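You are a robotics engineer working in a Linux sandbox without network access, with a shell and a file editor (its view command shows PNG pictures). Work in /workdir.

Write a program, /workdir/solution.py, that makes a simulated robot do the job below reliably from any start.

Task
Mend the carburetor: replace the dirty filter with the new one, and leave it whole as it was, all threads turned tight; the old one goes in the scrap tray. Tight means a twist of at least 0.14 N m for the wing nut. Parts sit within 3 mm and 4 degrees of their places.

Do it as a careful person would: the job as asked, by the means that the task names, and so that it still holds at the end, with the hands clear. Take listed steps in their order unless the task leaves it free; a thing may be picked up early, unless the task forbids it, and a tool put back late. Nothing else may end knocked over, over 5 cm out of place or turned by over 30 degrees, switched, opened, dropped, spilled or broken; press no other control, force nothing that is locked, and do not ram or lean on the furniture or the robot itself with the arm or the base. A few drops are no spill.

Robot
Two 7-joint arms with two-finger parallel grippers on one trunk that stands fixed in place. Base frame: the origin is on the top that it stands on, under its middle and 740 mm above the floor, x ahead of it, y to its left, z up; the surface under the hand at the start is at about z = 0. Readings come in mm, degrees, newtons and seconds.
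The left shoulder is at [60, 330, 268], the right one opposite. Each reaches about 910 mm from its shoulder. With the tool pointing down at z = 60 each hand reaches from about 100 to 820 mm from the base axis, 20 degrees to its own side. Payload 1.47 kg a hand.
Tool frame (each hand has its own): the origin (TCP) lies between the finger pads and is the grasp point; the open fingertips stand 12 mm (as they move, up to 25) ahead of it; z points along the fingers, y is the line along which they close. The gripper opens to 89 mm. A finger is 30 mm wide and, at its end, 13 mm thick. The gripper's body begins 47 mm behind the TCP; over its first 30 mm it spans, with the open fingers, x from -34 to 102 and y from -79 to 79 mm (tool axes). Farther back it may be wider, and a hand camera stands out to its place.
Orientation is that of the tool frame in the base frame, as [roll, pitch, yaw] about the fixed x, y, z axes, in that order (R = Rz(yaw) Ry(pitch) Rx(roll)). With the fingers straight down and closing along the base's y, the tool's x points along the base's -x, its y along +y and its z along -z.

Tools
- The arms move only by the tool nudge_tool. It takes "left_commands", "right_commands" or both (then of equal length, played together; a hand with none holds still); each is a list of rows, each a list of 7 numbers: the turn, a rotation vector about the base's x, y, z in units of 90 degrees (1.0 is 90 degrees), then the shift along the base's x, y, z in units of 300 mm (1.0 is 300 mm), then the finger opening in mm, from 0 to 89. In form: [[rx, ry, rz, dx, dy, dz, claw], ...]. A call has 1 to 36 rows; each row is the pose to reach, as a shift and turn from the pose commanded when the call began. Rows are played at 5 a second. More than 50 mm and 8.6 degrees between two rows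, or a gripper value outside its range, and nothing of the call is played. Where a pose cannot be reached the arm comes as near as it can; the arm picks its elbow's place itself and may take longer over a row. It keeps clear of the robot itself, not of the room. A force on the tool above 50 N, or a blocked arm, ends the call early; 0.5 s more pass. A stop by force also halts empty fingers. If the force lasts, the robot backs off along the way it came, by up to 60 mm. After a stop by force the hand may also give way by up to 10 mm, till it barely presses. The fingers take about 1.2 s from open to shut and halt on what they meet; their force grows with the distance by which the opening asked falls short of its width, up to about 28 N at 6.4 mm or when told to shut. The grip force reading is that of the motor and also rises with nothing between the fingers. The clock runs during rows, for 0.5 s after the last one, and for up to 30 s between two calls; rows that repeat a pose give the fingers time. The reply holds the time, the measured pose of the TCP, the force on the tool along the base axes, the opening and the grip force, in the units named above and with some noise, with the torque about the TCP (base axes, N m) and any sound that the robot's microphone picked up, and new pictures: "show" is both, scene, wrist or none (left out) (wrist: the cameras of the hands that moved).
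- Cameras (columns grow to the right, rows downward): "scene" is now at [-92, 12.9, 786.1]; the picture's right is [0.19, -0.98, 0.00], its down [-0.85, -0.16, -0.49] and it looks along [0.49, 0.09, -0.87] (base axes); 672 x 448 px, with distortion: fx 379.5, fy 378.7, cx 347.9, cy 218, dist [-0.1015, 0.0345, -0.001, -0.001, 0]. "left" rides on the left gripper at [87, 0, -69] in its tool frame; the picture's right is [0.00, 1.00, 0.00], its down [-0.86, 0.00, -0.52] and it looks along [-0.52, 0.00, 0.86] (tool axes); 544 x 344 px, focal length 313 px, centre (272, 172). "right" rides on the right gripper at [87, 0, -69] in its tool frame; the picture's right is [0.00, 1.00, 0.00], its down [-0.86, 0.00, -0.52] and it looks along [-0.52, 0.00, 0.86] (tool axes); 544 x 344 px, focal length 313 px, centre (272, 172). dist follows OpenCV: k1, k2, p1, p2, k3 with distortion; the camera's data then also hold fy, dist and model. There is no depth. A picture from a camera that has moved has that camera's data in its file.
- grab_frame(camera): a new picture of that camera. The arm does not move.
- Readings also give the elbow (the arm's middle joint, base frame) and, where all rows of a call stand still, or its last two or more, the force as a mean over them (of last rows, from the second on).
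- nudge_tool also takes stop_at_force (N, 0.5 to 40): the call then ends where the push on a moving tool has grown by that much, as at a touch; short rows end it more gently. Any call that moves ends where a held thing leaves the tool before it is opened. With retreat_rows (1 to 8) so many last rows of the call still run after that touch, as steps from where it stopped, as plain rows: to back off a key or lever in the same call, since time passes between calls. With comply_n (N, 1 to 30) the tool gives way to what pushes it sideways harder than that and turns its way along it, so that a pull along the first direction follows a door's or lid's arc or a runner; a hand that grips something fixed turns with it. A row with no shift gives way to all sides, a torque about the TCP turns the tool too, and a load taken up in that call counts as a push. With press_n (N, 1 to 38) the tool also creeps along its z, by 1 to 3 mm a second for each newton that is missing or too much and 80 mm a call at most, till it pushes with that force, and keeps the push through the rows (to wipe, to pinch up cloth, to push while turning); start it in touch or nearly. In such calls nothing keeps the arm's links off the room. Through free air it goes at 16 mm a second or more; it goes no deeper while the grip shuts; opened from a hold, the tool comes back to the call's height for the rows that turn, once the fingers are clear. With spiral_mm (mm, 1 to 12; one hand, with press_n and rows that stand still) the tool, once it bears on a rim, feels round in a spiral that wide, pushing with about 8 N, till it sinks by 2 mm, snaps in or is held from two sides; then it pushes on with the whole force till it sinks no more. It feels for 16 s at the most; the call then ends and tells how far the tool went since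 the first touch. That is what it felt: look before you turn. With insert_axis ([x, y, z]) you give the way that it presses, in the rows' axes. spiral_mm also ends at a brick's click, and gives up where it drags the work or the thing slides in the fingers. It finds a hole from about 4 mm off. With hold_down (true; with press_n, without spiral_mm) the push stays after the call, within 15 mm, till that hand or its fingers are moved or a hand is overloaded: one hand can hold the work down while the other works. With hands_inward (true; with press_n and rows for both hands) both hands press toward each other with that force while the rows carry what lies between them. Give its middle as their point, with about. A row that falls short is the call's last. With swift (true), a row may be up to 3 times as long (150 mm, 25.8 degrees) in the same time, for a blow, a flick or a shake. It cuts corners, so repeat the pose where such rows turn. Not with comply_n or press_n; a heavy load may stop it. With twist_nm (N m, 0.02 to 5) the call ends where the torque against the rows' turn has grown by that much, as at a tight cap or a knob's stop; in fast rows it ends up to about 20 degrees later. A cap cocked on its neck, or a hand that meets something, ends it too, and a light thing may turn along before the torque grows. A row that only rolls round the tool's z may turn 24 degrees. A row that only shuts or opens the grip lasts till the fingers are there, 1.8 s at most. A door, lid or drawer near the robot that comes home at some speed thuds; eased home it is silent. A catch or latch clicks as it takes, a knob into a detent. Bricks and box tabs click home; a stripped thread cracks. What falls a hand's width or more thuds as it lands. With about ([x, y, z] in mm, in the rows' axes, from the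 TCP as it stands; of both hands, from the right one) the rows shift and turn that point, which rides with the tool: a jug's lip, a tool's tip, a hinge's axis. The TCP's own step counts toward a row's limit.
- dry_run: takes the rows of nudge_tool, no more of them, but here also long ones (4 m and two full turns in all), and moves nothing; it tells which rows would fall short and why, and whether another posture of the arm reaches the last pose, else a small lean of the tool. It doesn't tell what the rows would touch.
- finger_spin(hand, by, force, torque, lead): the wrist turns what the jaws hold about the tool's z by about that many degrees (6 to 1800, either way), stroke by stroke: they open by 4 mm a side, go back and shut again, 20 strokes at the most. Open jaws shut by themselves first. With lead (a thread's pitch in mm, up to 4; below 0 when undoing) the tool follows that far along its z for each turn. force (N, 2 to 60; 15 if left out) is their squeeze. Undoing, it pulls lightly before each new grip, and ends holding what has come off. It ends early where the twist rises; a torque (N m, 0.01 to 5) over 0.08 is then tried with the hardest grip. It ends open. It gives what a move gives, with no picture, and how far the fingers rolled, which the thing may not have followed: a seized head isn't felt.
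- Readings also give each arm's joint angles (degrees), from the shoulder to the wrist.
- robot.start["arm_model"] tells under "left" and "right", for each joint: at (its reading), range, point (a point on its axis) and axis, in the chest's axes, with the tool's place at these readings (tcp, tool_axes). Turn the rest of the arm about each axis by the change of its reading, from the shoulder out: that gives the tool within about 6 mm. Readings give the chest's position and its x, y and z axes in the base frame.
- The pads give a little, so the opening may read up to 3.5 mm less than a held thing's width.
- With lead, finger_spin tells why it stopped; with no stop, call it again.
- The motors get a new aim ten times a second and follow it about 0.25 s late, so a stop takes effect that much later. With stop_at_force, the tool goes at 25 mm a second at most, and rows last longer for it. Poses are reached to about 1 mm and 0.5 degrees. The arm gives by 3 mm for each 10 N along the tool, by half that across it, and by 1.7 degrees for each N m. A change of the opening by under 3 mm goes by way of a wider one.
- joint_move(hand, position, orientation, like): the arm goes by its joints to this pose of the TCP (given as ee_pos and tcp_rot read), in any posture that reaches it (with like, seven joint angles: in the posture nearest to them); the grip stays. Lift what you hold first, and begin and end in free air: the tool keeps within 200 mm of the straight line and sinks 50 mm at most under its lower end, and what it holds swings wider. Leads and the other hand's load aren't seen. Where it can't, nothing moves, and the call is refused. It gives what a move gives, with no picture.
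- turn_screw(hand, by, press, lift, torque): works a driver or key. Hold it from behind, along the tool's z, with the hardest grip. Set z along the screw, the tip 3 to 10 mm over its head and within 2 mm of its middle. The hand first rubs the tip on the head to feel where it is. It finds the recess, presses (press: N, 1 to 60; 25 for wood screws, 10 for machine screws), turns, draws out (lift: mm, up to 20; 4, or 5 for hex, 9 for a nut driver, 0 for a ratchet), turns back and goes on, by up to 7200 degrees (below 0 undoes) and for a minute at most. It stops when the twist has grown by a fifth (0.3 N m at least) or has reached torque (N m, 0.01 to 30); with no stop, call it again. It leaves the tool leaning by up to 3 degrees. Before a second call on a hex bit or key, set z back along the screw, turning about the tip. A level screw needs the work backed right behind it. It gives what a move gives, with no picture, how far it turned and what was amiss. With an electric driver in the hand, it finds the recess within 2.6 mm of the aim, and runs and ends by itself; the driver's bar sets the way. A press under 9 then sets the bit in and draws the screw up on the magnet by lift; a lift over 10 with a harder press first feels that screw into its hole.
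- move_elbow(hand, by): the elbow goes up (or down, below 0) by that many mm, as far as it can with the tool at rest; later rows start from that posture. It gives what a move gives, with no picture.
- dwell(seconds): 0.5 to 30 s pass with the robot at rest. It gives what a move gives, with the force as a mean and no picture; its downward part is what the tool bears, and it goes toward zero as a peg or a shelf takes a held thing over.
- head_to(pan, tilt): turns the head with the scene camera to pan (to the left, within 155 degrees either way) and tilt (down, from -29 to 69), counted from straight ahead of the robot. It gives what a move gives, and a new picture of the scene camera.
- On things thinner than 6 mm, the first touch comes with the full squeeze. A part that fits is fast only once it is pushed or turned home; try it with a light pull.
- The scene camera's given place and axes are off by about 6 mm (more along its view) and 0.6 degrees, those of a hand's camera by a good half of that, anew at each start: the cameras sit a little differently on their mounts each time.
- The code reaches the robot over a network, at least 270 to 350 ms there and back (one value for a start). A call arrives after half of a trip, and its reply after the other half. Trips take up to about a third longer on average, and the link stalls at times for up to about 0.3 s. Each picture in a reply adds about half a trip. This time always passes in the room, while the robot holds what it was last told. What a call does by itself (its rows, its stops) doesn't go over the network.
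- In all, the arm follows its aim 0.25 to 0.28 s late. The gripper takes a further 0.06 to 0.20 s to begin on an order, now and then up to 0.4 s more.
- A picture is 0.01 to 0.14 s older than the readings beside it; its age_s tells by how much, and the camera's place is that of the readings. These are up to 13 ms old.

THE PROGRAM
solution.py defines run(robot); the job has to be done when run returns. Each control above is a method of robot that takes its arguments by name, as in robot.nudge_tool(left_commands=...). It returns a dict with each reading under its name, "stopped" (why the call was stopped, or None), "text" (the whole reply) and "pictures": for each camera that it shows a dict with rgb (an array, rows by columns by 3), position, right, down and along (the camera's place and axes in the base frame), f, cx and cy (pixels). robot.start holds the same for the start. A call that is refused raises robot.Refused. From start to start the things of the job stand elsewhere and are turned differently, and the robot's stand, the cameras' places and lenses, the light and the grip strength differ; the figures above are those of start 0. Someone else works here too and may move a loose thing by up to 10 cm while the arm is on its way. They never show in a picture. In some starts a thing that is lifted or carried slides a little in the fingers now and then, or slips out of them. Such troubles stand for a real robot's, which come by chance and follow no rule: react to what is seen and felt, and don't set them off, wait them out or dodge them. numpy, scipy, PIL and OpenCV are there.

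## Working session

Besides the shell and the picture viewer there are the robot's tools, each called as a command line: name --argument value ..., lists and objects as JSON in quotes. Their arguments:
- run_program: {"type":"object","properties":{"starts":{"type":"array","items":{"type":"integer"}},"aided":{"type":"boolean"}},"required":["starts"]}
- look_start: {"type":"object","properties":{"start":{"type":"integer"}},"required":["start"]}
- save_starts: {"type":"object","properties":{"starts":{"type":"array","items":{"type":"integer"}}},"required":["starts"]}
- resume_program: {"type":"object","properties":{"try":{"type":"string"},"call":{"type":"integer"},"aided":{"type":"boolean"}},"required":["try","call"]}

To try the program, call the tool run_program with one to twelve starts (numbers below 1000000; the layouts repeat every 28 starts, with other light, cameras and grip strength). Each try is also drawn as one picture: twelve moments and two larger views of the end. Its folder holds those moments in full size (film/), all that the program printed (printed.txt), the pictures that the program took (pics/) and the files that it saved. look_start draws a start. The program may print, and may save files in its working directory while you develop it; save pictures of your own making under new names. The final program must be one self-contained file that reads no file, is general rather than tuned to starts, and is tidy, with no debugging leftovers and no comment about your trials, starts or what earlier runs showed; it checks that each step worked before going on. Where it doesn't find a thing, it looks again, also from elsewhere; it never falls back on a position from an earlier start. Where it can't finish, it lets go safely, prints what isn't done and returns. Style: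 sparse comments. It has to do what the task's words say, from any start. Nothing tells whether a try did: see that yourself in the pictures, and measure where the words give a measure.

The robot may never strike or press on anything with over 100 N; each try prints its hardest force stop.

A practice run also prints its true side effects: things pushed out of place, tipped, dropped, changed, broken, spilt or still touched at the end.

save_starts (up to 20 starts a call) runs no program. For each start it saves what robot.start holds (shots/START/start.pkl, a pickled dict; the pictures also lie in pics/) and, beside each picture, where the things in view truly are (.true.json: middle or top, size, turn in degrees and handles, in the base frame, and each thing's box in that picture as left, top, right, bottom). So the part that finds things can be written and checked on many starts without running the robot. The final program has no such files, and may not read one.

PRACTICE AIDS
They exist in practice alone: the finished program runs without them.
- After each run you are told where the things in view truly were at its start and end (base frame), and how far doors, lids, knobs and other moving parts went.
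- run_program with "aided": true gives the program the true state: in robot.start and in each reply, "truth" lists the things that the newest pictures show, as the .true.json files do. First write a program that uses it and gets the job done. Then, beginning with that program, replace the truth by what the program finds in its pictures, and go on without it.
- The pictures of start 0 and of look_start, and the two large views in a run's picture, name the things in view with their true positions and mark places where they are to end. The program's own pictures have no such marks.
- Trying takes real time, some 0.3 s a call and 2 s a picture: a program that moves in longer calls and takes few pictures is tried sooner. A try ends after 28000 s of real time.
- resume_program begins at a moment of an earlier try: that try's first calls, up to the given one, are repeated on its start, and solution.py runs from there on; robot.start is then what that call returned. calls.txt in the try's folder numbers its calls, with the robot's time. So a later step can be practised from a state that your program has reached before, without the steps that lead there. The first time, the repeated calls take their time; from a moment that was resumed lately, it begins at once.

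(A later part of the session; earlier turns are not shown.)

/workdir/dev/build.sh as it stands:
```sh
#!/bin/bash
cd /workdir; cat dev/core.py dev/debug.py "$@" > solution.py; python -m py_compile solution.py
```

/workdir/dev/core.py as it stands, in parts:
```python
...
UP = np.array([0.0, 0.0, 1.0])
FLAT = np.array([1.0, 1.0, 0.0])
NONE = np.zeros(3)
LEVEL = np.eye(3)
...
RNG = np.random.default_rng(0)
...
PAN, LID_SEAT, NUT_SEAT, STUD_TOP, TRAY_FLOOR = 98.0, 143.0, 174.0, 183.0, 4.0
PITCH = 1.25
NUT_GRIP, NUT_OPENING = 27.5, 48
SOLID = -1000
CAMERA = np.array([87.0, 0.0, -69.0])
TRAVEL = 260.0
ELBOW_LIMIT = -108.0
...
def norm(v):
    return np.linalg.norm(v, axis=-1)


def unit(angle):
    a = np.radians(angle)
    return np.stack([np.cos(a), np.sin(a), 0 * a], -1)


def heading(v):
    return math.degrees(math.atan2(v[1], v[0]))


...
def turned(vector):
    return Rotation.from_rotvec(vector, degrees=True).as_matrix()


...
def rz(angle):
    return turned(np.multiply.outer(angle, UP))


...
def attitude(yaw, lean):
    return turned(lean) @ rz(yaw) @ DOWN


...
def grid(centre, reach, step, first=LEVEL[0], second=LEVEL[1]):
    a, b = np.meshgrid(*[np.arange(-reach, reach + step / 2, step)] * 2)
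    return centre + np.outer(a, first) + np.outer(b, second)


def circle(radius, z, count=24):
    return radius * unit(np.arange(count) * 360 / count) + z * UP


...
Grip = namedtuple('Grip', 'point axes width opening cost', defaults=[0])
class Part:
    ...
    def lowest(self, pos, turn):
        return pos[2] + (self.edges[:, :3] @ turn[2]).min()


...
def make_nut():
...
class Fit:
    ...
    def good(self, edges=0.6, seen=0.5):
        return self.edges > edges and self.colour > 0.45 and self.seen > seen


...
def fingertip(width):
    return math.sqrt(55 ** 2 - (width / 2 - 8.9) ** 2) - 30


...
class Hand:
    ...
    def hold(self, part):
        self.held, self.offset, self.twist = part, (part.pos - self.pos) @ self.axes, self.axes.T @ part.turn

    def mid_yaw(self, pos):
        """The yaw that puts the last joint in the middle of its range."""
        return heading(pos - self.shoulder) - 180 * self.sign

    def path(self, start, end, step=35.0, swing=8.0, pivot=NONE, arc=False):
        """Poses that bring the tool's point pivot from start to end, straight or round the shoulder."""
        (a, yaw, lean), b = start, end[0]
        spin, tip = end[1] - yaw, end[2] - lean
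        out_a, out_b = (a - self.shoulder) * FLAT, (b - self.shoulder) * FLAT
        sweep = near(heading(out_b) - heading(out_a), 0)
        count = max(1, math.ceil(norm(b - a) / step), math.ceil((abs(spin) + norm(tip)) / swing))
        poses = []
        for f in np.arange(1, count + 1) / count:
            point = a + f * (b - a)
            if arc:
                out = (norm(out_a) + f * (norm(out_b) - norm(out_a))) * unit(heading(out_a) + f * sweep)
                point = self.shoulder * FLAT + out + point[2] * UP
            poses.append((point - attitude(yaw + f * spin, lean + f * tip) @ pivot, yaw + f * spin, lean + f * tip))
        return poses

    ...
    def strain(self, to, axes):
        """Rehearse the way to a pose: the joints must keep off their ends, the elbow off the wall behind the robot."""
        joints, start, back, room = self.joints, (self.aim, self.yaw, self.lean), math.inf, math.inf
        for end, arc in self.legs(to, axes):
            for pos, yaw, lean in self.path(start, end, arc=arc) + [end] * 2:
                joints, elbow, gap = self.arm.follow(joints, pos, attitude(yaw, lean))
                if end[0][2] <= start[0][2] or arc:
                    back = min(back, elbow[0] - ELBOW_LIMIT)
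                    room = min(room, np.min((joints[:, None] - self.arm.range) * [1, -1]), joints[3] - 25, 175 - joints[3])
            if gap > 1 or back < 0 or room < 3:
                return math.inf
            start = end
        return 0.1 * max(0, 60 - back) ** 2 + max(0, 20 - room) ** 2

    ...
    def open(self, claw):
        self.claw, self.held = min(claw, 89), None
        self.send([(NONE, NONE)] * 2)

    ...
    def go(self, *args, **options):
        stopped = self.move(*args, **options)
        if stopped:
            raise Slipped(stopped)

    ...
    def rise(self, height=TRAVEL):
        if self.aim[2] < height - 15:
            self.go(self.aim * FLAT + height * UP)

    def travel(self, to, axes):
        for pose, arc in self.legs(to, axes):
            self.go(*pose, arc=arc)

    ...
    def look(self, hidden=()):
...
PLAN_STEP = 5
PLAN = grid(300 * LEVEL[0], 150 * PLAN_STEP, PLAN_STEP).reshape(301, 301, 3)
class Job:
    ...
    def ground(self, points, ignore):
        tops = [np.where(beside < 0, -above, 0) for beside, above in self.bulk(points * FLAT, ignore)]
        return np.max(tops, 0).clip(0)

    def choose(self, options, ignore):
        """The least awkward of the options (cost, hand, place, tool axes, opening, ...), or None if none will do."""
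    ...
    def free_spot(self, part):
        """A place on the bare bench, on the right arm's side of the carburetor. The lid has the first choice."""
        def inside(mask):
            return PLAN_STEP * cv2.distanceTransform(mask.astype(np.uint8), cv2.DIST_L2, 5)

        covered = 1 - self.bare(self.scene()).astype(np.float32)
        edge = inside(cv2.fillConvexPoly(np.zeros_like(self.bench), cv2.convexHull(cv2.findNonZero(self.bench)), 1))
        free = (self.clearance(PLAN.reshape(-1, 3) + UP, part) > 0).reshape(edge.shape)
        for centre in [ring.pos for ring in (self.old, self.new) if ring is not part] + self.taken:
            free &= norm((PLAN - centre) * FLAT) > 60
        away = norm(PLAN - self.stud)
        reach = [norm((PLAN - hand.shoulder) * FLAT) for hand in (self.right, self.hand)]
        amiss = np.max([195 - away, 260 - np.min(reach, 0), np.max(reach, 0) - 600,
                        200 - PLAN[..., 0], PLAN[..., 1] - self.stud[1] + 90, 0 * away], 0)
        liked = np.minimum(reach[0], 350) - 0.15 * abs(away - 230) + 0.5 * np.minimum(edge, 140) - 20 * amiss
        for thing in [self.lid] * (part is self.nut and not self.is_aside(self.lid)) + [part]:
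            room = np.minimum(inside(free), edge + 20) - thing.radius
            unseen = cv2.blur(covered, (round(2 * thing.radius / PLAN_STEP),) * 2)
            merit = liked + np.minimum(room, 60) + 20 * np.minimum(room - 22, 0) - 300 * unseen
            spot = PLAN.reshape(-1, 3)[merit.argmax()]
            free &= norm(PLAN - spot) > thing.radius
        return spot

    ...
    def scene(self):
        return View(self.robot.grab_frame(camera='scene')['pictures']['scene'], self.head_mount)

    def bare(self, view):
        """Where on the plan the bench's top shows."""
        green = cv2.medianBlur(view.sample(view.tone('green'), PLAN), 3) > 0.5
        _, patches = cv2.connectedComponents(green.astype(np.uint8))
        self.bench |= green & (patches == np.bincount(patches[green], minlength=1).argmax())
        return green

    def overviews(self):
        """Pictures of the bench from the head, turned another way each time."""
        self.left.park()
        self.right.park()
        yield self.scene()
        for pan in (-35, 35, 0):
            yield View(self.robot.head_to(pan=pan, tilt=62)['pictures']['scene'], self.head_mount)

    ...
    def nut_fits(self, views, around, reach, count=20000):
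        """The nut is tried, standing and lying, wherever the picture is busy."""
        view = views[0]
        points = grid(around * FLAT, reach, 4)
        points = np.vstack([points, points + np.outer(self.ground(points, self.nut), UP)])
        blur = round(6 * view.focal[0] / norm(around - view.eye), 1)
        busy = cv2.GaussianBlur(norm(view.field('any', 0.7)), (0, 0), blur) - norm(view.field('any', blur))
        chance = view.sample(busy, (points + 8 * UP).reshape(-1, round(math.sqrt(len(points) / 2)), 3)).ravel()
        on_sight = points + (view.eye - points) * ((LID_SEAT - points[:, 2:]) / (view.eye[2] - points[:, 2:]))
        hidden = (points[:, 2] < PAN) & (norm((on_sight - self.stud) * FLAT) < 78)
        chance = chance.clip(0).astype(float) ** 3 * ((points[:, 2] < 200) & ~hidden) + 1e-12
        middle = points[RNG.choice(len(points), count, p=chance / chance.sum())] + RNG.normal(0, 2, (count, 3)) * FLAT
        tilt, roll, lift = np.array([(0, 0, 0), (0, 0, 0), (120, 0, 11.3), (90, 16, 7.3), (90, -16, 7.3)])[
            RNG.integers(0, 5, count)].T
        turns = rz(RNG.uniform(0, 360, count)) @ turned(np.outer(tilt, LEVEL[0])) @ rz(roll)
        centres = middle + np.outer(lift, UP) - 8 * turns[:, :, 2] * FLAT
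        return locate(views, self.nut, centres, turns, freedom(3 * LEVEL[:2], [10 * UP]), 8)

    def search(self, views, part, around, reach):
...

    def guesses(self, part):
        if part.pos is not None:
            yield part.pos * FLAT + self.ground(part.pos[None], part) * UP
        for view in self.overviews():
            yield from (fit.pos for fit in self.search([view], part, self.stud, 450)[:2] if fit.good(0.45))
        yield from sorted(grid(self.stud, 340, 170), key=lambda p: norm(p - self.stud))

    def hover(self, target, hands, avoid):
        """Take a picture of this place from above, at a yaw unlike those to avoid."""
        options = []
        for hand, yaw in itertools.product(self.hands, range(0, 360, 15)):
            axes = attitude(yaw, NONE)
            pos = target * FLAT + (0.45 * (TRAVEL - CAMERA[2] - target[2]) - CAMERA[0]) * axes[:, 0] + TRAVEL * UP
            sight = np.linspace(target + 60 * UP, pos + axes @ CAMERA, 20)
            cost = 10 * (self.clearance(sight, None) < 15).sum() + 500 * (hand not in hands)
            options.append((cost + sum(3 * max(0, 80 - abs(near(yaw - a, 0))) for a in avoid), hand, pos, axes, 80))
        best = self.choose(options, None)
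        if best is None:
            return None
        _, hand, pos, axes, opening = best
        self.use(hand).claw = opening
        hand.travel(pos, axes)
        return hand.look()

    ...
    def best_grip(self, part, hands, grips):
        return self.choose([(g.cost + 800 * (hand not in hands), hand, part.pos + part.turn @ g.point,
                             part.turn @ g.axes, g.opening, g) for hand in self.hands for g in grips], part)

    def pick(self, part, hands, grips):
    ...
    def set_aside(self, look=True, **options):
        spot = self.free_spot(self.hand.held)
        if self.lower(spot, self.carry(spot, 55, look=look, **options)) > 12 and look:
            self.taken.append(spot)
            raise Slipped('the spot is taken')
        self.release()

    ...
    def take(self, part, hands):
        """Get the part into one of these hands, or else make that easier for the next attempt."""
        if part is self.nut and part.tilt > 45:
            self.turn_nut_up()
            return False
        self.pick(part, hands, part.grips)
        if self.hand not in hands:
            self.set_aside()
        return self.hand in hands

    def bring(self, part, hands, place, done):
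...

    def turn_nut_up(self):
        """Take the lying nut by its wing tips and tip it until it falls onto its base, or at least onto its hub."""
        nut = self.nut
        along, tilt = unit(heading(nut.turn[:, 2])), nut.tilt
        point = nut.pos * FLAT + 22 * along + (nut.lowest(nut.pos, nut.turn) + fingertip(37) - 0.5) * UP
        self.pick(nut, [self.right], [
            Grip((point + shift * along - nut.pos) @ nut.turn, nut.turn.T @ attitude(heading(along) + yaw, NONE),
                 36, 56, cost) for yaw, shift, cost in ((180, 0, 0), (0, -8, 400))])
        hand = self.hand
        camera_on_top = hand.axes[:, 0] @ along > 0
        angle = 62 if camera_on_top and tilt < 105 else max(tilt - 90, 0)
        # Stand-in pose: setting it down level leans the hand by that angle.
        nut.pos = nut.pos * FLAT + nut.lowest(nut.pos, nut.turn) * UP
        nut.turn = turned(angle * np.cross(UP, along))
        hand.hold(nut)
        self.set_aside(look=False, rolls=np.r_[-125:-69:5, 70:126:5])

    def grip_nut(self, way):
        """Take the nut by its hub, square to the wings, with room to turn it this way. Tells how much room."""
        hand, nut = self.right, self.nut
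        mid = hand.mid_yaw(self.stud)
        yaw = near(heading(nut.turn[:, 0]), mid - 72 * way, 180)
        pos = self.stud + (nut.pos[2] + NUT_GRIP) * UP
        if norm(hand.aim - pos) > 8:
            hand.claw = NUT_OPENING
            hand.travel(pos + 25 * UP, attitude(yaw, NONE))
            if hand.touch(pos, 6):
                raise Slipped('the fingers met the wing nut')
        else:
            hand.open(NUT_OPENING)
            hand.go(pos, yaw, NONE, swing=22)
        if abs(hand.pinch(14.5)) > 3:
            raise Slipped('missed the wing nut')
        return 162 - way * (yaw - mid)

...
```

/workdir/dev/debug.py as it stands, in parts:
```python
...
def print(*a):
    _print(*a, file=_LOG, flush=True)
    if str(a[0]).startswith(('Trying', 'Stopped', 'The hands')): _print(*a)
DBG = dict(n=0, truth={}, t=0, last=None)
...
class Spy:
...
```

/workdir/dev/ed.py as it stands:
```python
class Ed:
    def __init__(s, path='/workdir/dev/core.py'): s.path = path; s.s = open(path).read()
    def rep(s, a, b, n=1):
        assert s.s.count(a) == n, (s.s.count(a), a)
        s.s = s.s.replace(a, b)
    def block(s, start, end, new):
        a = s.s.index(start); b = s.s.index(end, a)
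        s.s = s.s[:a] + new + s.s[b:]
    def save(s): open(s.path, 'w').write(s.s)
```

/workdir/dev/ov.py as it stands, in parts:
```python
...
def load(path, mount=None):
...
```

```bash
cd /workdir && cat > dev/e1.py <<'EOF'
import sys; sys.path.insert(0, '/workdir/dev')
from ed import Ed
e = Ed()
e.rep("""        count = max(1, math.ceil(norm(b - a) / step), math.ceil((abs(spin) + norm(tip)) / swing))
""", """        length = max(norm(b - a), arc * max(norm(out_a), norm(out_b)) * math.radians(abs(sweep)))
        count = max(1, math.ceil(length / step), math.ceil((abs(spin) + norm(tip)) / swing))
""")
e.rep("""                    room = min(room, np.min((joints[:, None] - self.arm.range) * [1, -1]), joints[3] - 25, 175 - joints[3])
""", """                    room = min(room, np.min((joints[:, None] - self.arm.range) * [1, -1]), 75 - abs(joints[3] - 100))
""")
e.rep("""NUT_GRIP, NUT_OPENING = 27.5, 48
""", """NUT_GRIP, NUT_OPENING = 27.5, 48
# The ways the nut comes to rest: tilt, roll about its bore, and the height of its underside's middle.
NUT_RESTS = np.array([(0, 0, 0), (0, 0, 0), (49, 90, 5.5), (90, 16, 7.3), (90, -16, 7.3), (120, 0, 11.3)])
""")
e.rep("""        tilt, roll, lift = np.array([(0, 0, 0), (0, 0, 0), (120, 0, 11.3), (90, 16, 7.3), (90, -16, 7.3)])[
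            RNG.integers(0, 5, count)].T
""", """        tilt, roll, lift = RNG.choice(NUT_RESTS, count).T
""")
e.rep("""        edge = inside(cv2.fillConvexPoly(np.zeros_like(self.bench), cv2.convexHull(cv2.findNonZero(self.bench)), 1))
""", """        edge = inside(self.bench)
""")
e.rep("""        self.bench |= green & (patches == np.bincount(patches[green], minlength=1).argmax())
        return green
""", """        self.bench |= green & (patches == np.bincount(patches[green], minlength=1).argmax())
        if self.bench.any():
            cv2.fillConvexPoly(self.bench, cv2.convexHull(cv2.findNonZero(self.bench)), 1)
        return green

    def on_bench(self, points):
        column, row = np.rint((points - PLAN[0, 0]) / PLAN_STEP).astype(int).clip(0, len(PLAN) - 1).T[:2]
        posts = [norm((points - centre) * FLAT) for centre in (NONE, self.right.shoulder, self.left.shoulder)]
        return (self.bench[row, column] > 0) & (np.min(posts, 0) > 110) & (points[..., 0] > 0)
""")
e.rep("""        chance = chance.clip(0).astype(float) ** 3 * ((points[:, 2] < 200) & ~hidden) + 1e-12
""", """        chance = chance.clip(0).astype(float) ** 3 * (self.on_bench(points) & ~hidden) + 1e-12
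""")
e.block("    def guesses(self, part):", "    def hover(", '''    def guesses(self, part):
        last = self.stud if part.pos is None else part.pos
        if part.pos is not None:
            yield last * FLAT + self.ground(last[None], part) * UP
        for view in self.overviews():
            yield from (fit.pos for fit in self.search([view], part, self.stud, 450)[:2] if fit.good(0.45))
        places = grid(self.stud, 525, 150)
        yield from sorted(places[self.on_bench(places)], key=lambda place: norm(place - last))

''')
e.block("    def turn_nut_up(self):", "    def grip_nut(", '''    def low_grip(self, spot, yaw, lean, width, cost):
        """A grip on the nut with the fingertips at this spot, just clear of what it rests on."""
        nut, axes = self.nut, attitude(yaw, lean * unit(yaw + 90))
        tips = spot * FLAT + (nut.lowest(nut.pos, nut.turn) + 1.5 + 15 * abs(axes[2, 0])) * UP
        point = tips + 15 * axes[2, 0] * axes[:, 0] * FLAT - fingertip(width) * axes[:, 2]
        return Grip((point - nut.pos) @ nut.turn, nut.turn.T @ axes, width, 56, cost)

    def tidy_nut(self):
        """Move a nut that leans or lies in a tight spot. Tip a lying one by its wing tips toward its base."""
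        nut = self.nut
        along, tilt, angle = heading(nut.turn[:, 2]), nut.tilt, 0
        tips = nut.pos + 14 * nut.turn[:, 2]
        grips = [self.low_grip(tips + 8 * unit(along), along + 180, 0, 36, 0), self.low_grip(tips, along, 0, 36, 400)]
        if tilt > 70 and self.best_grip(nut, self.hands, grips):
            self.pick(nut, [self.right], grips)
            camera_on_top = self.hand.axes[:, 0] @ unit(along) > 0
            angle = 62 if camera_on_top and tilt < 105 else max(tilt - 90, 0)
        else:
            outline = nut.edges[:, :3] @ nut.turn.T
            self.pick(nut, [self.right], [
                self.low_grip(nut.pos + 7 * nut.turn[:, 2], yaw, lean, 14.5, 30 * np.ptp(outline @ unit(yaw + 90)))
                for yaw in heading(nut.turn[:, 1]) + np.arange(0, 360, 15) for lean in (0, -20, 25, 45)])
            angle = tilt * (tilt <= 70)
        # A stand-in pose: setting it down level tips the nut back by that angle.
        nut.pos = nut.pos * FLAT + nut.lowest(nut.pos, nut.turn) * UP
        nut.turn = turned(angle * unit(along + 90))
        self.hand.hold(nut)
        self.set_aside(look=False, rolls=np.r_[-125:-69:5, 70:126:5] if angle > 55 else range(-165, 166, 5))

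''')
e.rep("""        if part is self.nut and part.tilt > 45:
            self.turn_nut_up()
            return False
""", """        if part is self.nut and (part.tilt > 20 or not self.best_grip(part, hands, part.grips)):
            self.tidy_nut()
            return False
""")
e.save()
EOF
python dev/e1.py && cat > dev/x_stand.py <<'EOF'

def run(robot):
    r = Spy(robot); job = Job(r); nut = job.nut; h = job.right
    job.right.mount = np.array(MOUNT); job.stud = np.array(STUD)
    job.lid.pos = job.stud + LID_SEAT * UP; job.old.pos = np.array(OLD); job.new.pos = np.array(NEW); job.tray.pos = job.stud + [-20, 280, 0]
    job.nut.pos = np.array(NUT); job.bare(job.scene())
    rng = np.random.default_rng(SEED)
    try:
        for i in range(ROUNDS):
            job.bring(nut, job.hands, job.set_aside, job.is_aside)
            mode = MODES[i % len(MODES)]
            wing = heading(nut.turn[:, 0])
            if mode == 'lie':
                job.pick(nut, [h], [job.low_grip(nut.pos + 7 * unit(wing + s), wing + s + 180, -20, 36, 0) for s in (90, -90)]); lean = 60
            elif mode == 'wing':
                job.pick(nut, [h], nut.grips); lean = 55
            else:
                job.pick(nut, [h], nut.grips); lean = 0
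            for _ in range(20):
                spot = np.array([rng.uniform(330, 450), rng.uniform(-330, -200), rng.uniform(34, 40)])
                if mode == 'near': spot = job.stud + rng.uniform(100, 125) * unit(rng.uniform(-140, -20)) + [0, 0, 32]; lean = 35
                opts = [(rng.uniform(0, 300), h, spot, attitude(yaw, lean * unit(yaw + 90)), 48) for yaw in h.mid_yaw(spot) + np.arange(-150, 151, 15)]
                best = job.choose(opts, nut)
                if best: break
            h.travel(*best[2:4])
            h.open(60); h.go(h.aim - 60 * h.axes[:, 2]); h.rise(); h.look()
            print('#### DROPPED', mode, DBG['truth'].get('wing nut'))
        job.bring(nut, job.hands, job.set_aside, job.is_aside)
    except (Stuck, Slipped) as e: print('Stopped', e)
EOF
cat > dev/cfg.py <<'EOF'

MOUNT = [1.16, 3.71, 2.1, 0.18, -0.16, -0.07]; STUD = [300.98, 30.25, 0.0]; OLD = [280., 310, 4]; NEW = [301., 30, 98]; NUT = [440., -270, 0]
SEED = 1; ROUNDS = 6; MODES = ['lie', 'wing', 'near']
EOF
python - <<'EOF'
import sys; sys.path.insert(0,'/workdir/dev')
from core import *
np.set_printoptions(precision=2, suppress=True)
# sign check: lean about unit(yaw+90): where does the camera side (+x) go?
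for lean in (-20, 45):
    a = attitude(0, lean*unit(90)); print(lean, 'x', a[:,0], 'z', a[:,2])
nut = make_nut()
for t, r, l in NUT_RESTS:
    turn = turned(t*LEVEL[0]) @ rz(r); print(t, r, l, nut.lowest(l*UP, turn))
EOF
bash dev/build.sh dev/cfg.py dev/x_stand.py
```

```text
-20 x [-0.94 -0.   -0.34] z [ 0.34 -0.   -0.94]
45 x [-0.71 -0.    0.71] z [-0.71  0.   -0.71]
0.0 0.0 0.0 0.0
0.0 0.0 0.0 0.0
49.0 90.0 5.5 -1.0442440174130256
90.0 16.0 7.3 0.0035600441783936176
90.0 -16.0 7.3 0.0035600441783936176
120.0 0.0 11.3 -0.0003927085553545595
```

resume_program --try "021_start45" --call 207 --aided true

```text
start 45: the program ran to its end; ended at 566 s after 71 calls; force stops 0; side effects: air lid is still touched; picture: runs/025_start45/film.png
truly, at the start (base frame, mm): new filter middle [354.0, -144.0, 25.0], turned 41.0 degrees; air cleaner top middle [300.0, 30.0, 159.0], turned 90.0 degrees; wing nut middle [300.0, 30.0, 184.0], turned 90.0 degrees; dirty filter middle [300.0, 30.0, 123.0], turned 90.0 degrees; air scrap top [280.0, 310.0, 4.0], turned 90.0 degrees; scrap tray middle [280.0, 310.0, 18.0], turned 90.0 degrees
truly, at the end (base frame, mm): new filter middle [298.0, 30.0, 123.0], turned 43.0 degrees; air cleaner top middle [299.0, 30.0, 158.0], turned 95.0 degrees; wing nut middle [451.0, -259.0, 10.0], turned 106.0 degrees; dirty filter middle [280.0, 309.0, 29.0], turned -106.0 degrees; air scrap top [280.0, 310.0, 4.0], turned 90.0 degrees
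Stopped stopped in row 3 (right hand): the arm was blocked (hand on something outside); the commanded pose is now the measured one
```

```bash
cd /workdir && cut -c1-250 runs/025_start45/log.txt | tail -110
```

```text
settle True wing nut [ 459.2 -278.1    0. ] yaw 83 tilt 0.0 e0.72 c1.00 s1.00 TRUE [458.0, -279.0, 10.0] yaw -97.0 tilt 0 err [ 1.2  0.9 -0.5]
find  wing nut [ 459.2 -278.1    0. ] yaw 83 tilt 0.0 e0.72 c1.00 s1.00 TRUE [458.0, -279.0, 10.0] yaw -97.0 tilt 0 err [ 1.2  0.9 -0.5]
  . r nudge 14  [488.1, -281.0, 259.9] a-187 l20 w 56.1 F [-0.8 -0.8 -0.7] Mz 0.01 j3 -25 j7 8 el 149 t 418.6
  . r nudge 7  [487.7, -281.7, 81.3] a-187 l20 w 56.1 F [ 0.   0.3 -0.2] Mz -0.01 j3 -26 j7 2 el 202 t 420.8
   pred 0 el 203 vs 202 dq [-1  0  1  0  0  0  0]
  pic 2 right
track 1.1 wing nut [ 460.1 -278.8    0. ] yaw 82 tilt 0.0 e0.86 c0.93 s1.00 TRUE [458.0, -279.0, 10.0] yaw -97.0 tilt 0 err [ 2.1  0.2 -0.5]
  . r nudge 2  [483.6, -283.4, 66.8] a-189 l20 w 56.1 F [-0.5 -0.8  1.1] Mz 0.01 j3 -26 j7 2 el 206 t 422.7
  . r nudge 9 {'stop_at_force': 6} [470.0, -280.4, 29.5] a-189 l20 w 56.1 F [-0.2  0.9 -0.2] Mz 0.0 j3 -24 j7 1 el 214 t 425.3
  . r nudge 2  [470.2, -280.4, 29.7] a-189 l20 w 37.6 F [-0.1  0.1 -0.1] Mz 0.0 j3 -24 j7 1 el 214 t 427.1
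  . r nudge 5  [475.6, -281.5, 43.4] a-189 l20 w 37.6 F [ 0.   0.3 -0.1] Mz 0.0 j3 -24 j7 2 el 210 t 429.0
  . r nudge 8  [476.0, -281.1, 261.0] a-189 l20 w 37.6 F [ 0.2 -0.6  0.1] Mz -0.02 j3 -26 j7 10 el 138 t 431.8
  . r nudge 22  [391.1, -206.3, 259.7] a-295 l60 w 37.6 F [-0.1  0.4  0.2] Mz -0.02 j3 -22 j7 149 el 153 t 437.0
  . r nudge 8  [391.5, -206.9, 34.8] a-295 l60 w 37.6 F [ 0.3 -0.4 -0.2] Mz 0.02 j3 -19 j7 157 el 208 t 439.4
   pred 2 el 209 vs 208 dq [0 0 0 0 0 0 0]
  . r nudge 2  [391.5, -206.8, 34.9] a-295 l60 w 59.6 F [ 0.1  0.1 -0.2] Mz 0.01 j3 -19 j7 157 el 208 t 441.2
  . r nudge 3  [412.7, -158.1, 65.0] a-295 l60 w 59.6 F [ 0.   0.1 -0.9] Mz -0.02 j3 -18 j7 155 el 213 t 442.6
  . r nudge 7  [413.4, -159.4, 260.9] a-295 l60 w 59.6 F [-0.8 -0.1  0.3] Mz -0.01 j3 -21 j7 147 el 174 t 444.8
  pic 3 right
#### DROPPED lie {'name': 'wing nut', 'centre': [390.0, -211.0, 6.0], 'size': [38.0, 14.0, 19.0], 'yaw': 154.0, 'tilt': 120, 'foot_top_z': [-5.0, 17.0]}
  . r nudge 10  [349.1, -284.6, 259.7] a-300 l0 w 79.4 F [-0.3 -0.6 -0.5] Mz 0.01 j3 -30 j7 150 el -33 t 448.4
   pred 0 el -34 vs -33 dq [0 0 0 0 0 0 0]
  pic 4 right
  search wing nut [ 386.7 -219.3   11.3] t120 e0.79 c1.00 s1.00 sc0.21 | [ 390.2 -211.8    0. ] t0 e0.70 c1.00 s1.00 sc0.17 | [ 390.3 -211.8    0. ] t0 e0.71 c1.00 s1.00 sc0.17 0.7s
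settle False wing nut None yaw -24 tilt 79.9 e0.79 c1.00 s1.00 TRUE [390.0, -211.0, 6.0] yaw 154.0 tilt 120 err [-390.  211.   -6.]
  . r nudge 13  [436.1, -247.8, 260.3] a-210 l0 w 79.4 F [-0.7 -0.2 -0.2] Mz -0.02 j3 -55 j7 68 el 78 t 453.2
   pred 0 el 76 vs 78 dq [-1  0  0  0  0  0  0]
  pic 5 right
  search wing nut [ 387.  -218.8   11.3] t120 e0.79 c1.00 s1.00 sc0.21 | [ 387.  -218.8   11.3] t120 e0.79 c1.00 s1.00 sc0.21 | [ 385.2 -220.7    7.3] t90 e0.62 c1.00 s1.00 sc0.14 1.1s
settle True wing nut [ 387.1 -218.8   11.3] yaw 153 tilt 120.0 e0.79 c1.00 s1.00 TRUE [390.0, -211.0, 6.0] yaw 154.0 tilt 120 err [ 0.8 -0.5  0.6]
find  wing nut [ 387.1 -218.8   11.3] yaw 153 tilt 120.0 e0.79 c1.00 s1.00 TRUE [390.0, -211.0, 6.0] yaw 154.0 tilt 120 err [ 0.8 -0.5  0.6]
  . r nudge 13  [396.1, -200.8, 259.2] a-117 l0 w 55.5 F [ 0.4 -0.4  0. ] Mz 0.04 j3 -57 j7 -3 el 138 t 458.3
  . r nudge 7  [395.3, -200.2, 80.1] a-117 l0 w 55.5 F [ 0.1 -0.2  0.1] Mz 0.03 j3 -84 j7 3 el 173 t 460.5
   pred 0 el 169 vs 173 dq [ 0  1  0  0  1 -1 -1]
  pic 6 right
track 1.4 wing nut [ 386.6 -217.5   11.3] yaw 153 tilt 120.0 e0.94 c1.00 s1.00 TRUE [390.0, -211.0, 6.0] yaw 154.0 tilt 120 err [0.4 0.8 0.6]
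  . r nudge 2  [396.0, -199.9, 65.4] a-117 l0 w 55.5 F [ 0.2 -0.5 -0.6] Mz 0.01 j3 -88 j7 4 el 179 t 462.4
  . r nudge 9 {'stop_at_force': 6} [395.8, -199.9, 25.2] a-117 l0 w 55.5 F [-0.5 -0.5 -0.6] Mz 0.01 j3 -97 j7 7 el 199 t 465.0
  . r nudge 2  [395.7, -199.9, 25.2] a-117 l0 w 37.6 F [ 0.  -0.1 -0. ] Mz -0.03 j3 -97 j7 7 el 199 t 466.8
  . r nudge 5  [395.6, -199.5, 40.6] a-117 l0 w 37.6 F [ 0.1  0.7 -0.4] Mz 0.01 j3 -93 j7 6 el 191 t 468.6
  pic 7 scene
free_spot [ 380. -160.    0.] wing nut [ 386.7 -217.2   15.4] yaw -3 tilt 30.0 e0.94 c1.00 s1.00 TRUE [390.0, -211.0, 22.0] yaw 154.0 tilt 119 err [-1.2 -2.   1.6]
  . r nudge 8  [395.4, -199.4, 259.4] a-117 l0 w 37.6 F [ 0.3 -0.1 -0.3] Mz -0.02 j3 -56 j7 -4 el 138 t 472.2
  . r nudge 8  [380.4, -155.7, 260.3] a-97 l30 w 37.6 F [-0.4  0.4 -0.6] Mz 0.0 j3 -59 j7 -20 el 127 t 474.6
   pred 0 el 125 vs 127 dq [ 0  1  0  0  0  0 -1]
  . r nudge 6  [380.0, -155.0, 87.7] a-97 l30 w 37.6 F [-0.4  0.  -0.4] Mz 0.0 j3 -91 j7 -21 el 127 t 476.7
  . r nudge 11 {'stop_at_force': 5} [381.0, -155.1, 39.4] a-97 l30 w 37.6 F [ 1.  -0.4  0.5] Mz -0.01 j3 -102 j7 -20 el 142 t 479.7
  . r nudge 13 {'stop_at_force': 4} [381.2, -155.9, 29.3] a-97 l30 w 37.6 F [-0.7 -1.1  1.1] Mz -0.02 j3 -104 j7 -20 el 142 t 482.5
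     >> stopped in row 10 (right hand): the force on the tool changed by as much as was asked; the commanded pose now lies on the row's line, as far along as the tool got
lower -2.4 wing nut [ 380.6 -160.3   -2.4] yaw 20 tilt 0.3 e0.94 c1.00 s1.00 TRUE [381.0, -157.0, 7.0] yaw 173.0 tilt 91 err [-0.4 -3.3  0.1]
  . r nudge 2  [381.2, -155.8, 29.3] a-97 l30 w 59.5 F [-0.   0.2 -0.1] Mz -0.02 j3 -104 j7 -20 el 145 t 484.2
  . r nudge 4  [377.6, -177.9, 68.3] a-97 l30 w 59.5 F [-0.1 -0.7  0.3] Mz 0.03 j3 -95 j7 -26 el 104 t 485.8
  . r nudge 7  [377.7, -178.3, 260.0] a-97 l30 w 79.5 F [ 0.1 -0.5  0.3] Mz 0.0 j3 -58 j7 -24 el 101 t 488.3
  . r nudge 6  [381.3, -100.1, 260.9] a-90 l0 w 79.5 F [ 0.3 -0.5  0.4] Mz -0.03 j3 -62 j7 -20 el 188 t 490.4
   pred 0 el 188 vs 188 dq [0 0 0 0 0 0 0]
  pic 8 right
  search wing nut [ 381.6 -165.5    7.3] t90 e0.76 c1.00 s1.00 sc0.20 | [ 379.9 -165.4    7.3] t90 e0.74 c1.00 s1.00 sc0.19 | [ 379.9 -165.4    7.3] t90 e0.74 c1.00 s1.00 sc0.19 0.7s
settle False wing nut None yaw 20 tilt 0.3 e0.79 c1.00 s1.00 TRUE [381.0, -157.0, 7.0] yaw 173.0 tilt 90 err [-381.  157.   -7.]
  . r nudge 13  [323.7, -166.2, 260.5] a-0 l0 w 79.5 F [ 0.2 -0.6  0.2] Mz -0.02 j3 -51 j7 -96 el 223 t 495.2
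   pred 0 el 221 vs 223 dq [0 0 0 0 0 0 0]
  pic 9 right
  search wing nut [ 381.  -165.8    7.3] t90 e0.78 c1.00 s1.00 sc0.19 | [ 381.  -165.8    7.3] t90 e0.78 c1.00 s1.00 sc0.19 | [ 381.  -165.8    7.3] t90 e0.78 c1.00 s1.00 sc0.19 1.4s
settle True wing nut [ 380.4 -165.7    7.3] yaw 174 tilt 90.2 e0.79 c1.00 s1.00 TRUE [381.0, -157.0, 7.0] yaw 173.0 tilt 90 err [0.5 0.7 0.3]
find  wing nut [ 380.4 -165.7    7.3] yaw 174 tilt 90.2 e0.79 c1.00 s1.00 TRUE [381.0, -157.0, 7.0] yaw 173.0 tilt 90 err [0.5 0.7 0.3]
  . r nudge 14  [382.8, -143.1, 259.7] a-96 l0 w 55.7 F [ 0.  -0.1  0.3] Mz -0.02 j3 -58 j7 -17 el 166 t 500.9
  . r nudge 7  [382.8, -144.0, 80.5] a-96 l0 w 55.7 F [ 0.2  0.  -0.8] Mz -0.02 j3 -86 j7 -11 el 202 t 503.2
   pred 0 el 203 vs 202 dq [0 0 0 0 0 0 0]
  pic 10 right
track 0.4 wing nut [ 380.1 -165.9    7.3] yaw 174 tilt 90.2 e0.80 c1.00 s1.00 TRUE [381.0, -157.0, 7.0] yaw 173.0 tilt 90 err [0.1 0.5 0.3]
  . r nudge 2  [382.4, -144.9, 65.7] a-96 l0 w 55.7 F [-0.1 -0.2  0. ] Mz 0.0 j3 -90 j7 -10 el 208 t 505.1
  . r nudge 9 {'stop_at_force': 6} [382.4, -143.7, 25.6] a-96 l0 w 55.7 F [-0.9 -0.7 -0.7] Mz 0.01 j3 -100 j7 -7 el 230 t 507.7
  . r nudge 2  [382.3, -143.7, 25.6] a-96 l0 w 38.0 F [ 0.1 -0.3  0.1] Mz -0.02 j3 -100 j7 -7 el 228 t 509.5
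  . r nudge 4  [382.6, -143.8, 39.7] a-96 l0 w 38.0 F [ 0.2  0.2 -0.5] Mz 0.02 j3 -96 j7 -8 el 221 t 511.1
  pic 11 scene
free_spot [ 335. -165.    0.] wing nut [ 380.2 -166.    14.1] yaw -3 tilt 62.0 e0.80 c1.00 s1.00 TRUE [381.0, -157.0, 22.0] yaw 173.0 tilt 90 err [ 0.1 -0.6 -3.4]
  . r nudge 8  [382.8, -143.9, 260.7] a-96 l0 w 38.0 F [-0.5 -0.7 -0.7] Mz -0.01 j3 -58 j7 -18 el 164 t 514.8
  . r nudge 18  [346.5, -169.6, 260.4] a-24 l62 w 38.0 F [-0.2 -0.3 -0.5] Mz 0.0 j3 -75 j7 -82 el 263 t 519.3
   pred 0 el 260 vs 263 dq [ 0  1  0  0  0  0 -1]
  . r nudge 6  [346.5, -170.1, 87.1] a-24 l62 w 38.0 F [-0.1  0.5 -0.5] Mz 0.03 j3 -95 j7 -96 el 251 t 521.3
  . r nudge 11 {'stop_at_force': 5} [345.4, -169.8, 38.5] a-24 l62 w 38.0 F [-0.8 -0.4  0.2] Mz -0.01 j3 -100 j7 -100 el 251 t 524.3
  . r nudge 13 {'stop_at_force': 4} [345.9, -169.7, 32.5] a-24 l62 w 38.0 F [-1.2 -0.2  0.8] Mz 0.03 j3 -102 j7 -102 el 254 t 526.5
     >> stopped in row 7 (right hand): the force on the tool changed by as much as was asked; the commanded pose now lies on the row's line, as far along as the tool got
lower 0.8 wing nut [ 334.6 -164.9    0.8] yaw 72 tilt 0.4 e0.80 c1.00 s1.00 TRUE [337.0, -166.0, 12.0] yaw -116.0 tilt 28 err [-2.3  1.1 -1.7]
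  . r nudge 2  [345.8, -169.7, 32.5] a-24 l62 w 59.4 F [-0.1  0.1  0. ] Mz 0.0 j3 -102 j7 -102 el 254 t 528.1
  . r nudge 4  [382.8, -186.6, 54.1] a-24 l62 w 59.4 F [ 0.5 -0.3  0.6] Mz 0.05 j3 -99 j7 -104 el 264 t 529.7
  . r nudge 7  [382.2, -185.8, 260.4] a-24 l62 w 79.6 F [-0.3  0.1  0.4] Mz -0.02 j3 -80 j7 -91 el 266 t 532.3
  . r nudge 10  [281.6, -134.2, 259.7] a-30 l0 w 79.6 F [-0.3 -0.1 -0.2] Mz -0.01 j3 -47 j7 -67 el 180 t 535.1
   pred 0 el 181 vs 180 dq [0 0 0 0 0 0 0]
  pic 12 right
  search wing nut [ 341.9 -168.6    0. ] t0 e0.73 c0.86 s1.00 sc0.18 | [ 342.  -168.5    0. ] t0 e0.73 c0.86 s1.00 sc0.18 | [ 336.3 -165.6   11.3] t120 e0.56 c0.97 s1.00 sc0.13 1.0s
settle True wing nut [ 341.9 -168.6    0. ] yaw 63 tilt 0.0 e0.74 c0.85 s1.00 TRUE [342.0, -169.0, 10.0] yaw -115.0 tilt 0 err [-0.1  0.4 -0.5]
find  wing nut [ 341.9 -168.6    0. ] yaw 63 tilt 0.0 e0.74 c0.85 s1.00 TRUE [342.0, -169.0, 10.0] yaw -115.0 tilt 0 err [-0.1  0.4 -0.5]
  . r nudge 12  [342.2, -168.5, 260.7] a-117 l0 w 47.4 F [-0.5  0.   0.4] Mz 0.01 j3 -45 j7 -3 el 96 t 539.8
  . r nudge 7  [341.7, -169.0, 83.1] a-117 l0 w 47.4 F [-0.9 -0.2 -0.4] Mz -0.01 j3 -71 j7 0 el 125 t 542.0
   pred 0 el 125 vs 125 dq [ 0  1  0  0  0 -1  0]
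  pic 13 right
track 0.7 wing nut [ 342.2 -168.     0. ] yaw 65 tilt 0.0 e0.85 c1.00 s1.00 TRUE [342.0, -169.0, 10.0] yaw -115.0 tilt 0 err [ 0.2  1.  -0.5]
  . r nudge 2  [342.2, -167.8, 68.2] a-115 l0 w 47.4 F [-0.2 -0.3  0.1] Mz -0.02 j3 -76 j7 -2 el 135 t 544.1
  . r nudge 10 {'stop_at_force': 6} [342.1, -167.9, 27.6] a-115 l0 w 47.4 F [-0.3 -0.6 -0.1] Mz 0.0 j3 -94 j7 -1 el 155 t 546.9
  . r nudge 2  [342.1, -168.0, 27.5] a-115 l0 w 14.6 F [ 0.1 -0.2  0.2] Mz 0.0 j3 -94 j7 -1 el 155 t 549.0
  . r nudge 5  [342.8, -167.1, 42.4] a-115 l0 w 14.6 F [0.1 0.2 0.1] Mz -0.04 j3 -86 j7 -2 el 149 t 550.8
  . r nudge 8  [342.2, -167.6, 259.9] a-115 l0 w 14.6 F [ 0.2 -0.9  0.2] Mz -0.02 j3 -45 j7 -5 el 93 t 553.5
  . r nudge 26  [445.4, -236.4, 260.1] a-256 l55 w 14.6 F [ 0.1 -0.5 -0.1] Mz -0.02 j3 -29 j7 132 el 97 t 559.5
  . r nudge 8  [445.2, -236.2, 37.2] a-256 l55 w 14.6 F [ 0.8 -0.6  0.1] Mz -0.02 j3 -29 j7 147 el 155 t 562.0
   pred 0 el 159 vs 155 dq [0 0 0 0 0 0 0]
  . r nudge 2  [445.3, -235.9, 37.4] a-256 l55 w 59.7 F [ 0.  -0.1 -0.1] Mz 0.0 j3 -29 j7 147 el 155 t 564.0
  . r nudge 3  [439.1, -202.1, 68.6] a-257 l55 w 59.7 F [-0.6  0.7  0.2] Mz 0.0 j3 -28 j7 145 el 146 t 565.5
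     >> the right wrist leant on something, up to 32 N
     >> stopped in row 3 (right hand): the arm was blocked (hand on something outside); the commanded pose is now the measured one
Stopped stopped in row 3 (right hand): the arm was blocked (hand on something outside); the commanded pose is now the measured one
```

View /workdir/runs/025_start45/film.png

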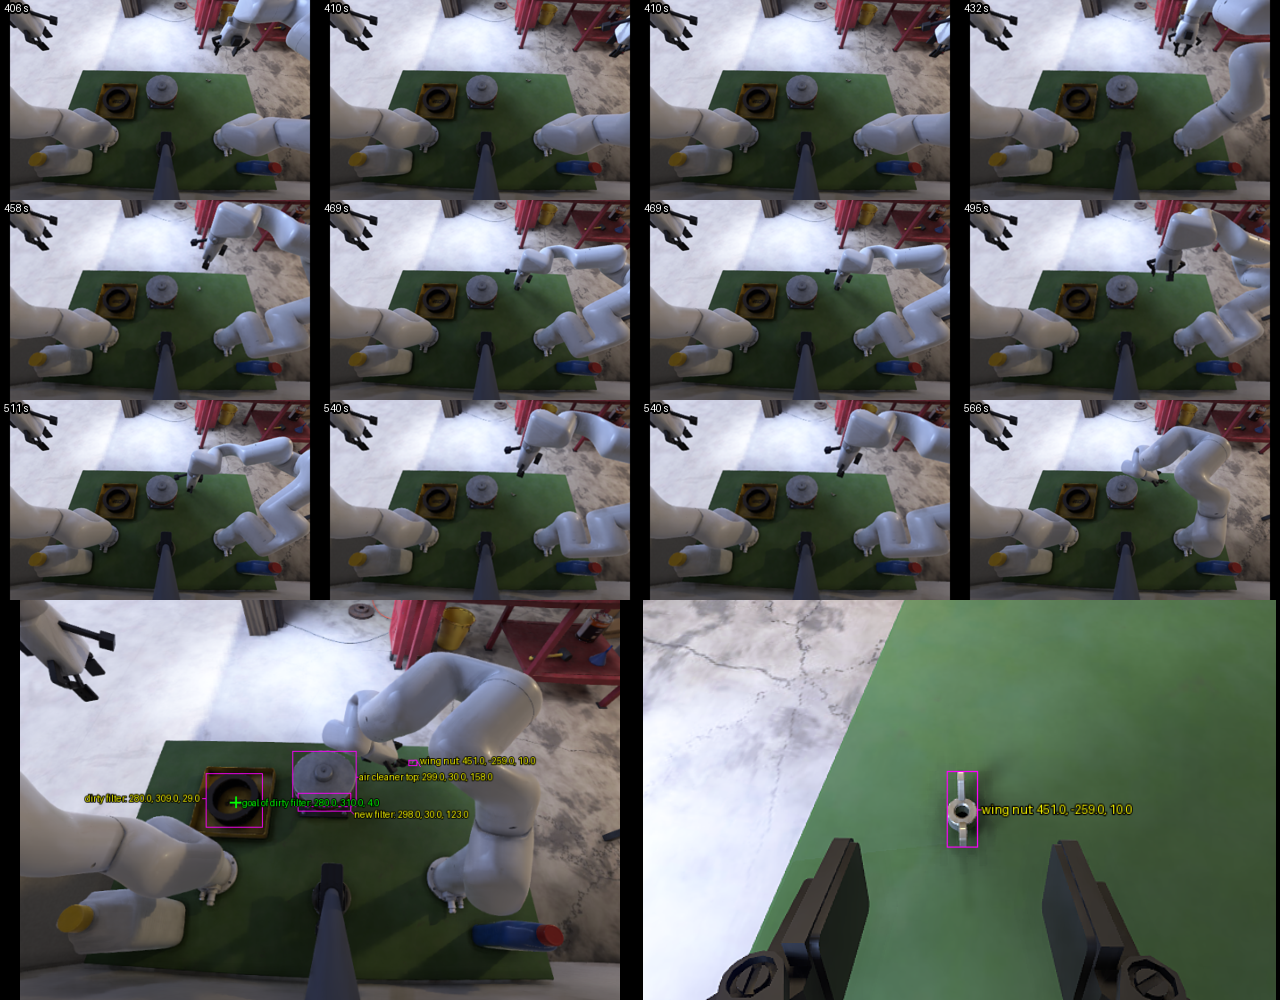

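```bash
cd /workdir && python - <<'EOF'
import sys; sys.path.insert(0, '/workdir/dev')
from ed import Ed
e = Ed()
e.rep("""                      circle(42, -47, 12), circle(52, -110, 12), circle(55, -200, 12)])
""", """                      circle(42, -47, 12), circle(52, -110, 12), *(circle(60, z, 12) for z in (-165, -220, -275))])
""")
e.save()
import pickle, numpy as np, glob
s = pickle.load(open(glob.glob('shots/0/start.pkl')[0], 'rb'))
m = s['arm_model']['right']
np.set_printoptions(precision=1, suppress=True)
T = np.array(m['tool_axes']).T
for p, a in zip(m['point'], m['axis']): print((np.array(p) - m['tcp']) @ T, np.array(a) @ T)
EOF
sed -i "s/job.pick(nut, \[h\], nut.grips); lean = 55/job.pick(nut, [h], nut.grips); lean = 62/; s/rng.uniform(34, 40)\]/rng.uniform(34, 40) if mode == 'lie' else 28.5]/" dev/x_stand.py
sed -i "s/SEED = 1; ROUNDS = 6; MODES = .*/SEED = 2; ROUNDS = 6; MODES = ['wing', 'near', 'wing', 'near', 'lie', 'lie']/" dev/cfg.py; bash dev/build.sh dev/cfg.py dev/x_stand.py
```

```text
[ 257.9 -289.8  117.1] [ 0.  0. -1.]
[ 257.9 -289.8  117.1] [0.7 0.7 0. ]
[ 318.9 -346.5 -163.9] [ 0.2 -0.2 -1. ]
[ 284.9 -309.3 -178.7] [0.7 0.7 0. ]
[  51.7  -55.7 -246.8] [-0.7  0.7  0. ]
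[  51.7  -55.7 -246.8] [0.7 0.7 0. ]
[   0.     0.  -149.8] [0. 0. 1.]
```

resume_program --try "021_start45" --call 207 --aided true

```text
start 45: the program crashed; ended at 459 s after 26 calls; force stops 0; side effects: air nut is still touched; picture: runs/026_start45/film.png
truly, at the start (base frame, mm): new filter middle [354.0, -144.0, 25.0], turned 41.0 degrees; air cleaner top middle [300.0, 30.0, 159.0], turned 90.0 degrees; wing nut middle [300.0, 30.0, 184.0], turned 90.0 degrees; dirty filter middle [300.0, 30.0, 123.0], turned 90.0 degrees; air scrap top [280.0, 310.0, 4.0], turned 90.0 degrees; scrap tray middle [280.0, 310.0, 18.0], turned 90.0 degrees
truly, at the end (base frame, mm): new filter middle [301.0, 30.0, 123.0], turned 40.0 degrees; air cleaner top middle [301.0, 30.0, 159.0], turned 86.0 degrees; wing nut middle [358.0, -264.0, 25.0], turned -83.0 degrees; dirty filter middle [280.0, 309.0, 29.0], turned -106.0 degrees; air scrap top [280.0, 310.0, 4.0], turned 90.0 degrees
Traceback (most recent call last):
  File "solution.py", line 1289, in run
    h.travel(*best[2:4])
              ~~~~^^^^^
TypeError: 'NoneType' object is not subscriptable
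```

```bash
cd /workdir && grep -E "DROPPED|^find|search|Trying" runs/026_start45/log.txt | cut -c1-250; cat dev/t14.py; python dev/t14.py
```

```text
  search wing nut [ 459.1 -278.     0. ] t0 e0.75 c1.00 s1.00 sc0.17 | [ 459.1 -278.     0. ] t0 e0.74 c1.00 s1.00 sc0.17 | [ 459.  -278.1    0. ] t0 e0.74 c1.00 s1.00 sc0.16 1.0s
find  wing nut [ 459.1 -278.     0. ] yaw 84 tilt 0.0 e0.74 c1.00 s1.00 TRUE [458.0, -279.0, 10.0] yaw -97.0 tilt 0 err [ 1.1  1.  -0.5]
#### DROPPED wing {'name': 'wing nut', 'centre': [357.0, -264.0, 10.0], 'size': [38.0, 14.0, 19.0], 'yaw': -83.0, 'tilt': 0, 'foot_top_z': [0.0, 19.0]}
  search wing nut [ 359.  -262.7    0. ] t0 e0.73 c1.00 s1.00 sc0.17 | [ 359.  -262.7    0. ] t0 e0.73 c1.00 s1.00 sc0.17 | [ 359.  -262.8    0. ] t0 e0.72 c1.00 s1.00 sc0.17 0.7s
find  wing nut [ 359.  -262.7    0. ] yaw -83 tilt 0.0 e0.73 c1.00 s1.00 TRUE [357.0, -264.0, 10.0] yaw -83.0 tilt 0 err [ 2.   1.3 -0.5]
import sys, time; sys.path.insert(0, '/workdir/dev')
from ov import *
class R:
    start = pickle.load(open('/workdir/shots/0/start.pkl', 'rb'))
j = Job(R); j.stud = np.array([300., 130, 0]); j.lid.pos = np.array([400., -400, 0]); j.tray.pos = j.stud + [-20, 280, 0]
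for h in j.hands:
    pos, yaw = h.shoulder * FLAT + 410 * unit(-35 * h.sign) + 380 * UP, -105.0 * h.sign
    q = np.array([25, -20, -48, 105, -15, 90, -96.])
    for _ in range(30): q, el, gap = h.arm.follow(q, pos, attitude(yaw, NONE))
    print(h.side, q, el, gap); h.joints, h.aim, h.yaw, h.lean = q, pos, yaw, NONE
t0 = time.time()
for x in range(330, 20, -40):
    row = []
    for y in range(0, -440, -40):
        p = np.array([x, y, 0.])
        if norm(p) < 140 or norm(p - [60, -330, 0]) < 150 or norm(p - j.stud) < 165: row.append('    .'); continue
        j.new.pos = p; b = j.best_grip(j.new, [j.right], j.new.grips)
        row.append('    X' if b is None else f'{b[1].side[0]}{b[1].strain(b[2], b[3]):4.0f}')
    print(x, ' '.join(row))
print(time.time() - t0)
right [ 24.8 -20.7 -47.9 104.6 -15.2  89.6 -96.1] [  12.3 -395.   554.5] 1.614153903532644e-13
left [ 24.8 -20.7 -48.  104.6 -15.2  89.6 -96.1] [ 12.3 395.1 554.6] 1.6190614734590814e-13
330     . r   0 r   0 r   0 r   0 r   0 r   0 r   1 r   1 r   2 r  10
290     . r   0 r   0 r   0 r   0 r   6 r  31 r  58 r  79 r  93 r  55
250     . r   1 r   0 r   0 r  18 r  78 r 157 r 258 r  67 r  67 r  48
210     . r  25 r   0 r  13 r  91 r 223 r 127 r 207 r 262 r 328 r 180
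170 r   0 r   0 r   1 r  56 r 202 r 146     .     .     .     .     .
130     .     . r   9 r 135 r  70     .     .     .     .     .     .
90     .     .     . r  18 r 140     .     .     .     .     .     .
50     .     .     .     . r 265     .     .     .     .     .     .
65.29424166679382
```

```bash
cd /workdir && sed -i "s/rng.uniform(100, 125) \* unit(rng.uniform(-140, -20)) + \[0, 0, 32\]; lean = 35/rng.uniform(116, 135) * unit(rng.uniform(-140, -20)) + [0, 0, 32]; lean = -20/" dev/x_stand.py
sed -i "s/SEED = 2; ROUNDS = 6; MODES = .*/SEED = 3; ROUNDS = 6; MODES = ['near', 'wing', 'near', 'lie', 'lie', 'wing']/" dev/cfg.py; bash dev/build.sh dev/cfg.py dev/x_stand.py
```

```text
(no output)
```

resume_program --try "021_start45" --call 207 --aided true

```text
start 45: the program ran to its end; ended at 676 s after 131 calls; force stops 0; side effects: none; picture: runs/027_start45/film.png
truly, at the start (base frame, mm): new filter middle [354.0, -144.0, 25.0], turned 41.0 degrees; air cleaner top middle [300.0, 30.0, 159.0], turned 90.0 degrees; wing nut middle [300.0, 30.0, 184.0], turned 90.0 degrees; dirty filter middle [300.0, 30.0, 123.0], turned 90.0 degrees; air scrap top [280.0, 310.0, 4.0], turned 90.0 degrees; scrap tray middle [280.0, 310.0, 18.0], turned 90.0 degrees
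truly, at the end (base frame, mm): new filter middle [301.0, 30.0, 123.0], turned 40.0 degrees; air cleaner top middle [301.0, 30.0, 159.0], turned 86.0 degrees; wing nut middle [329.0, -317.0, 10.0], turned 52.0 degrees; dirty filter middle [280.0, 309.0, 29.0], turned -106.0 degrees; air scrap top [280.0, 310.0, 4.0], turned 90.0 degrees
Trying again: the wing nut slipped out.
```

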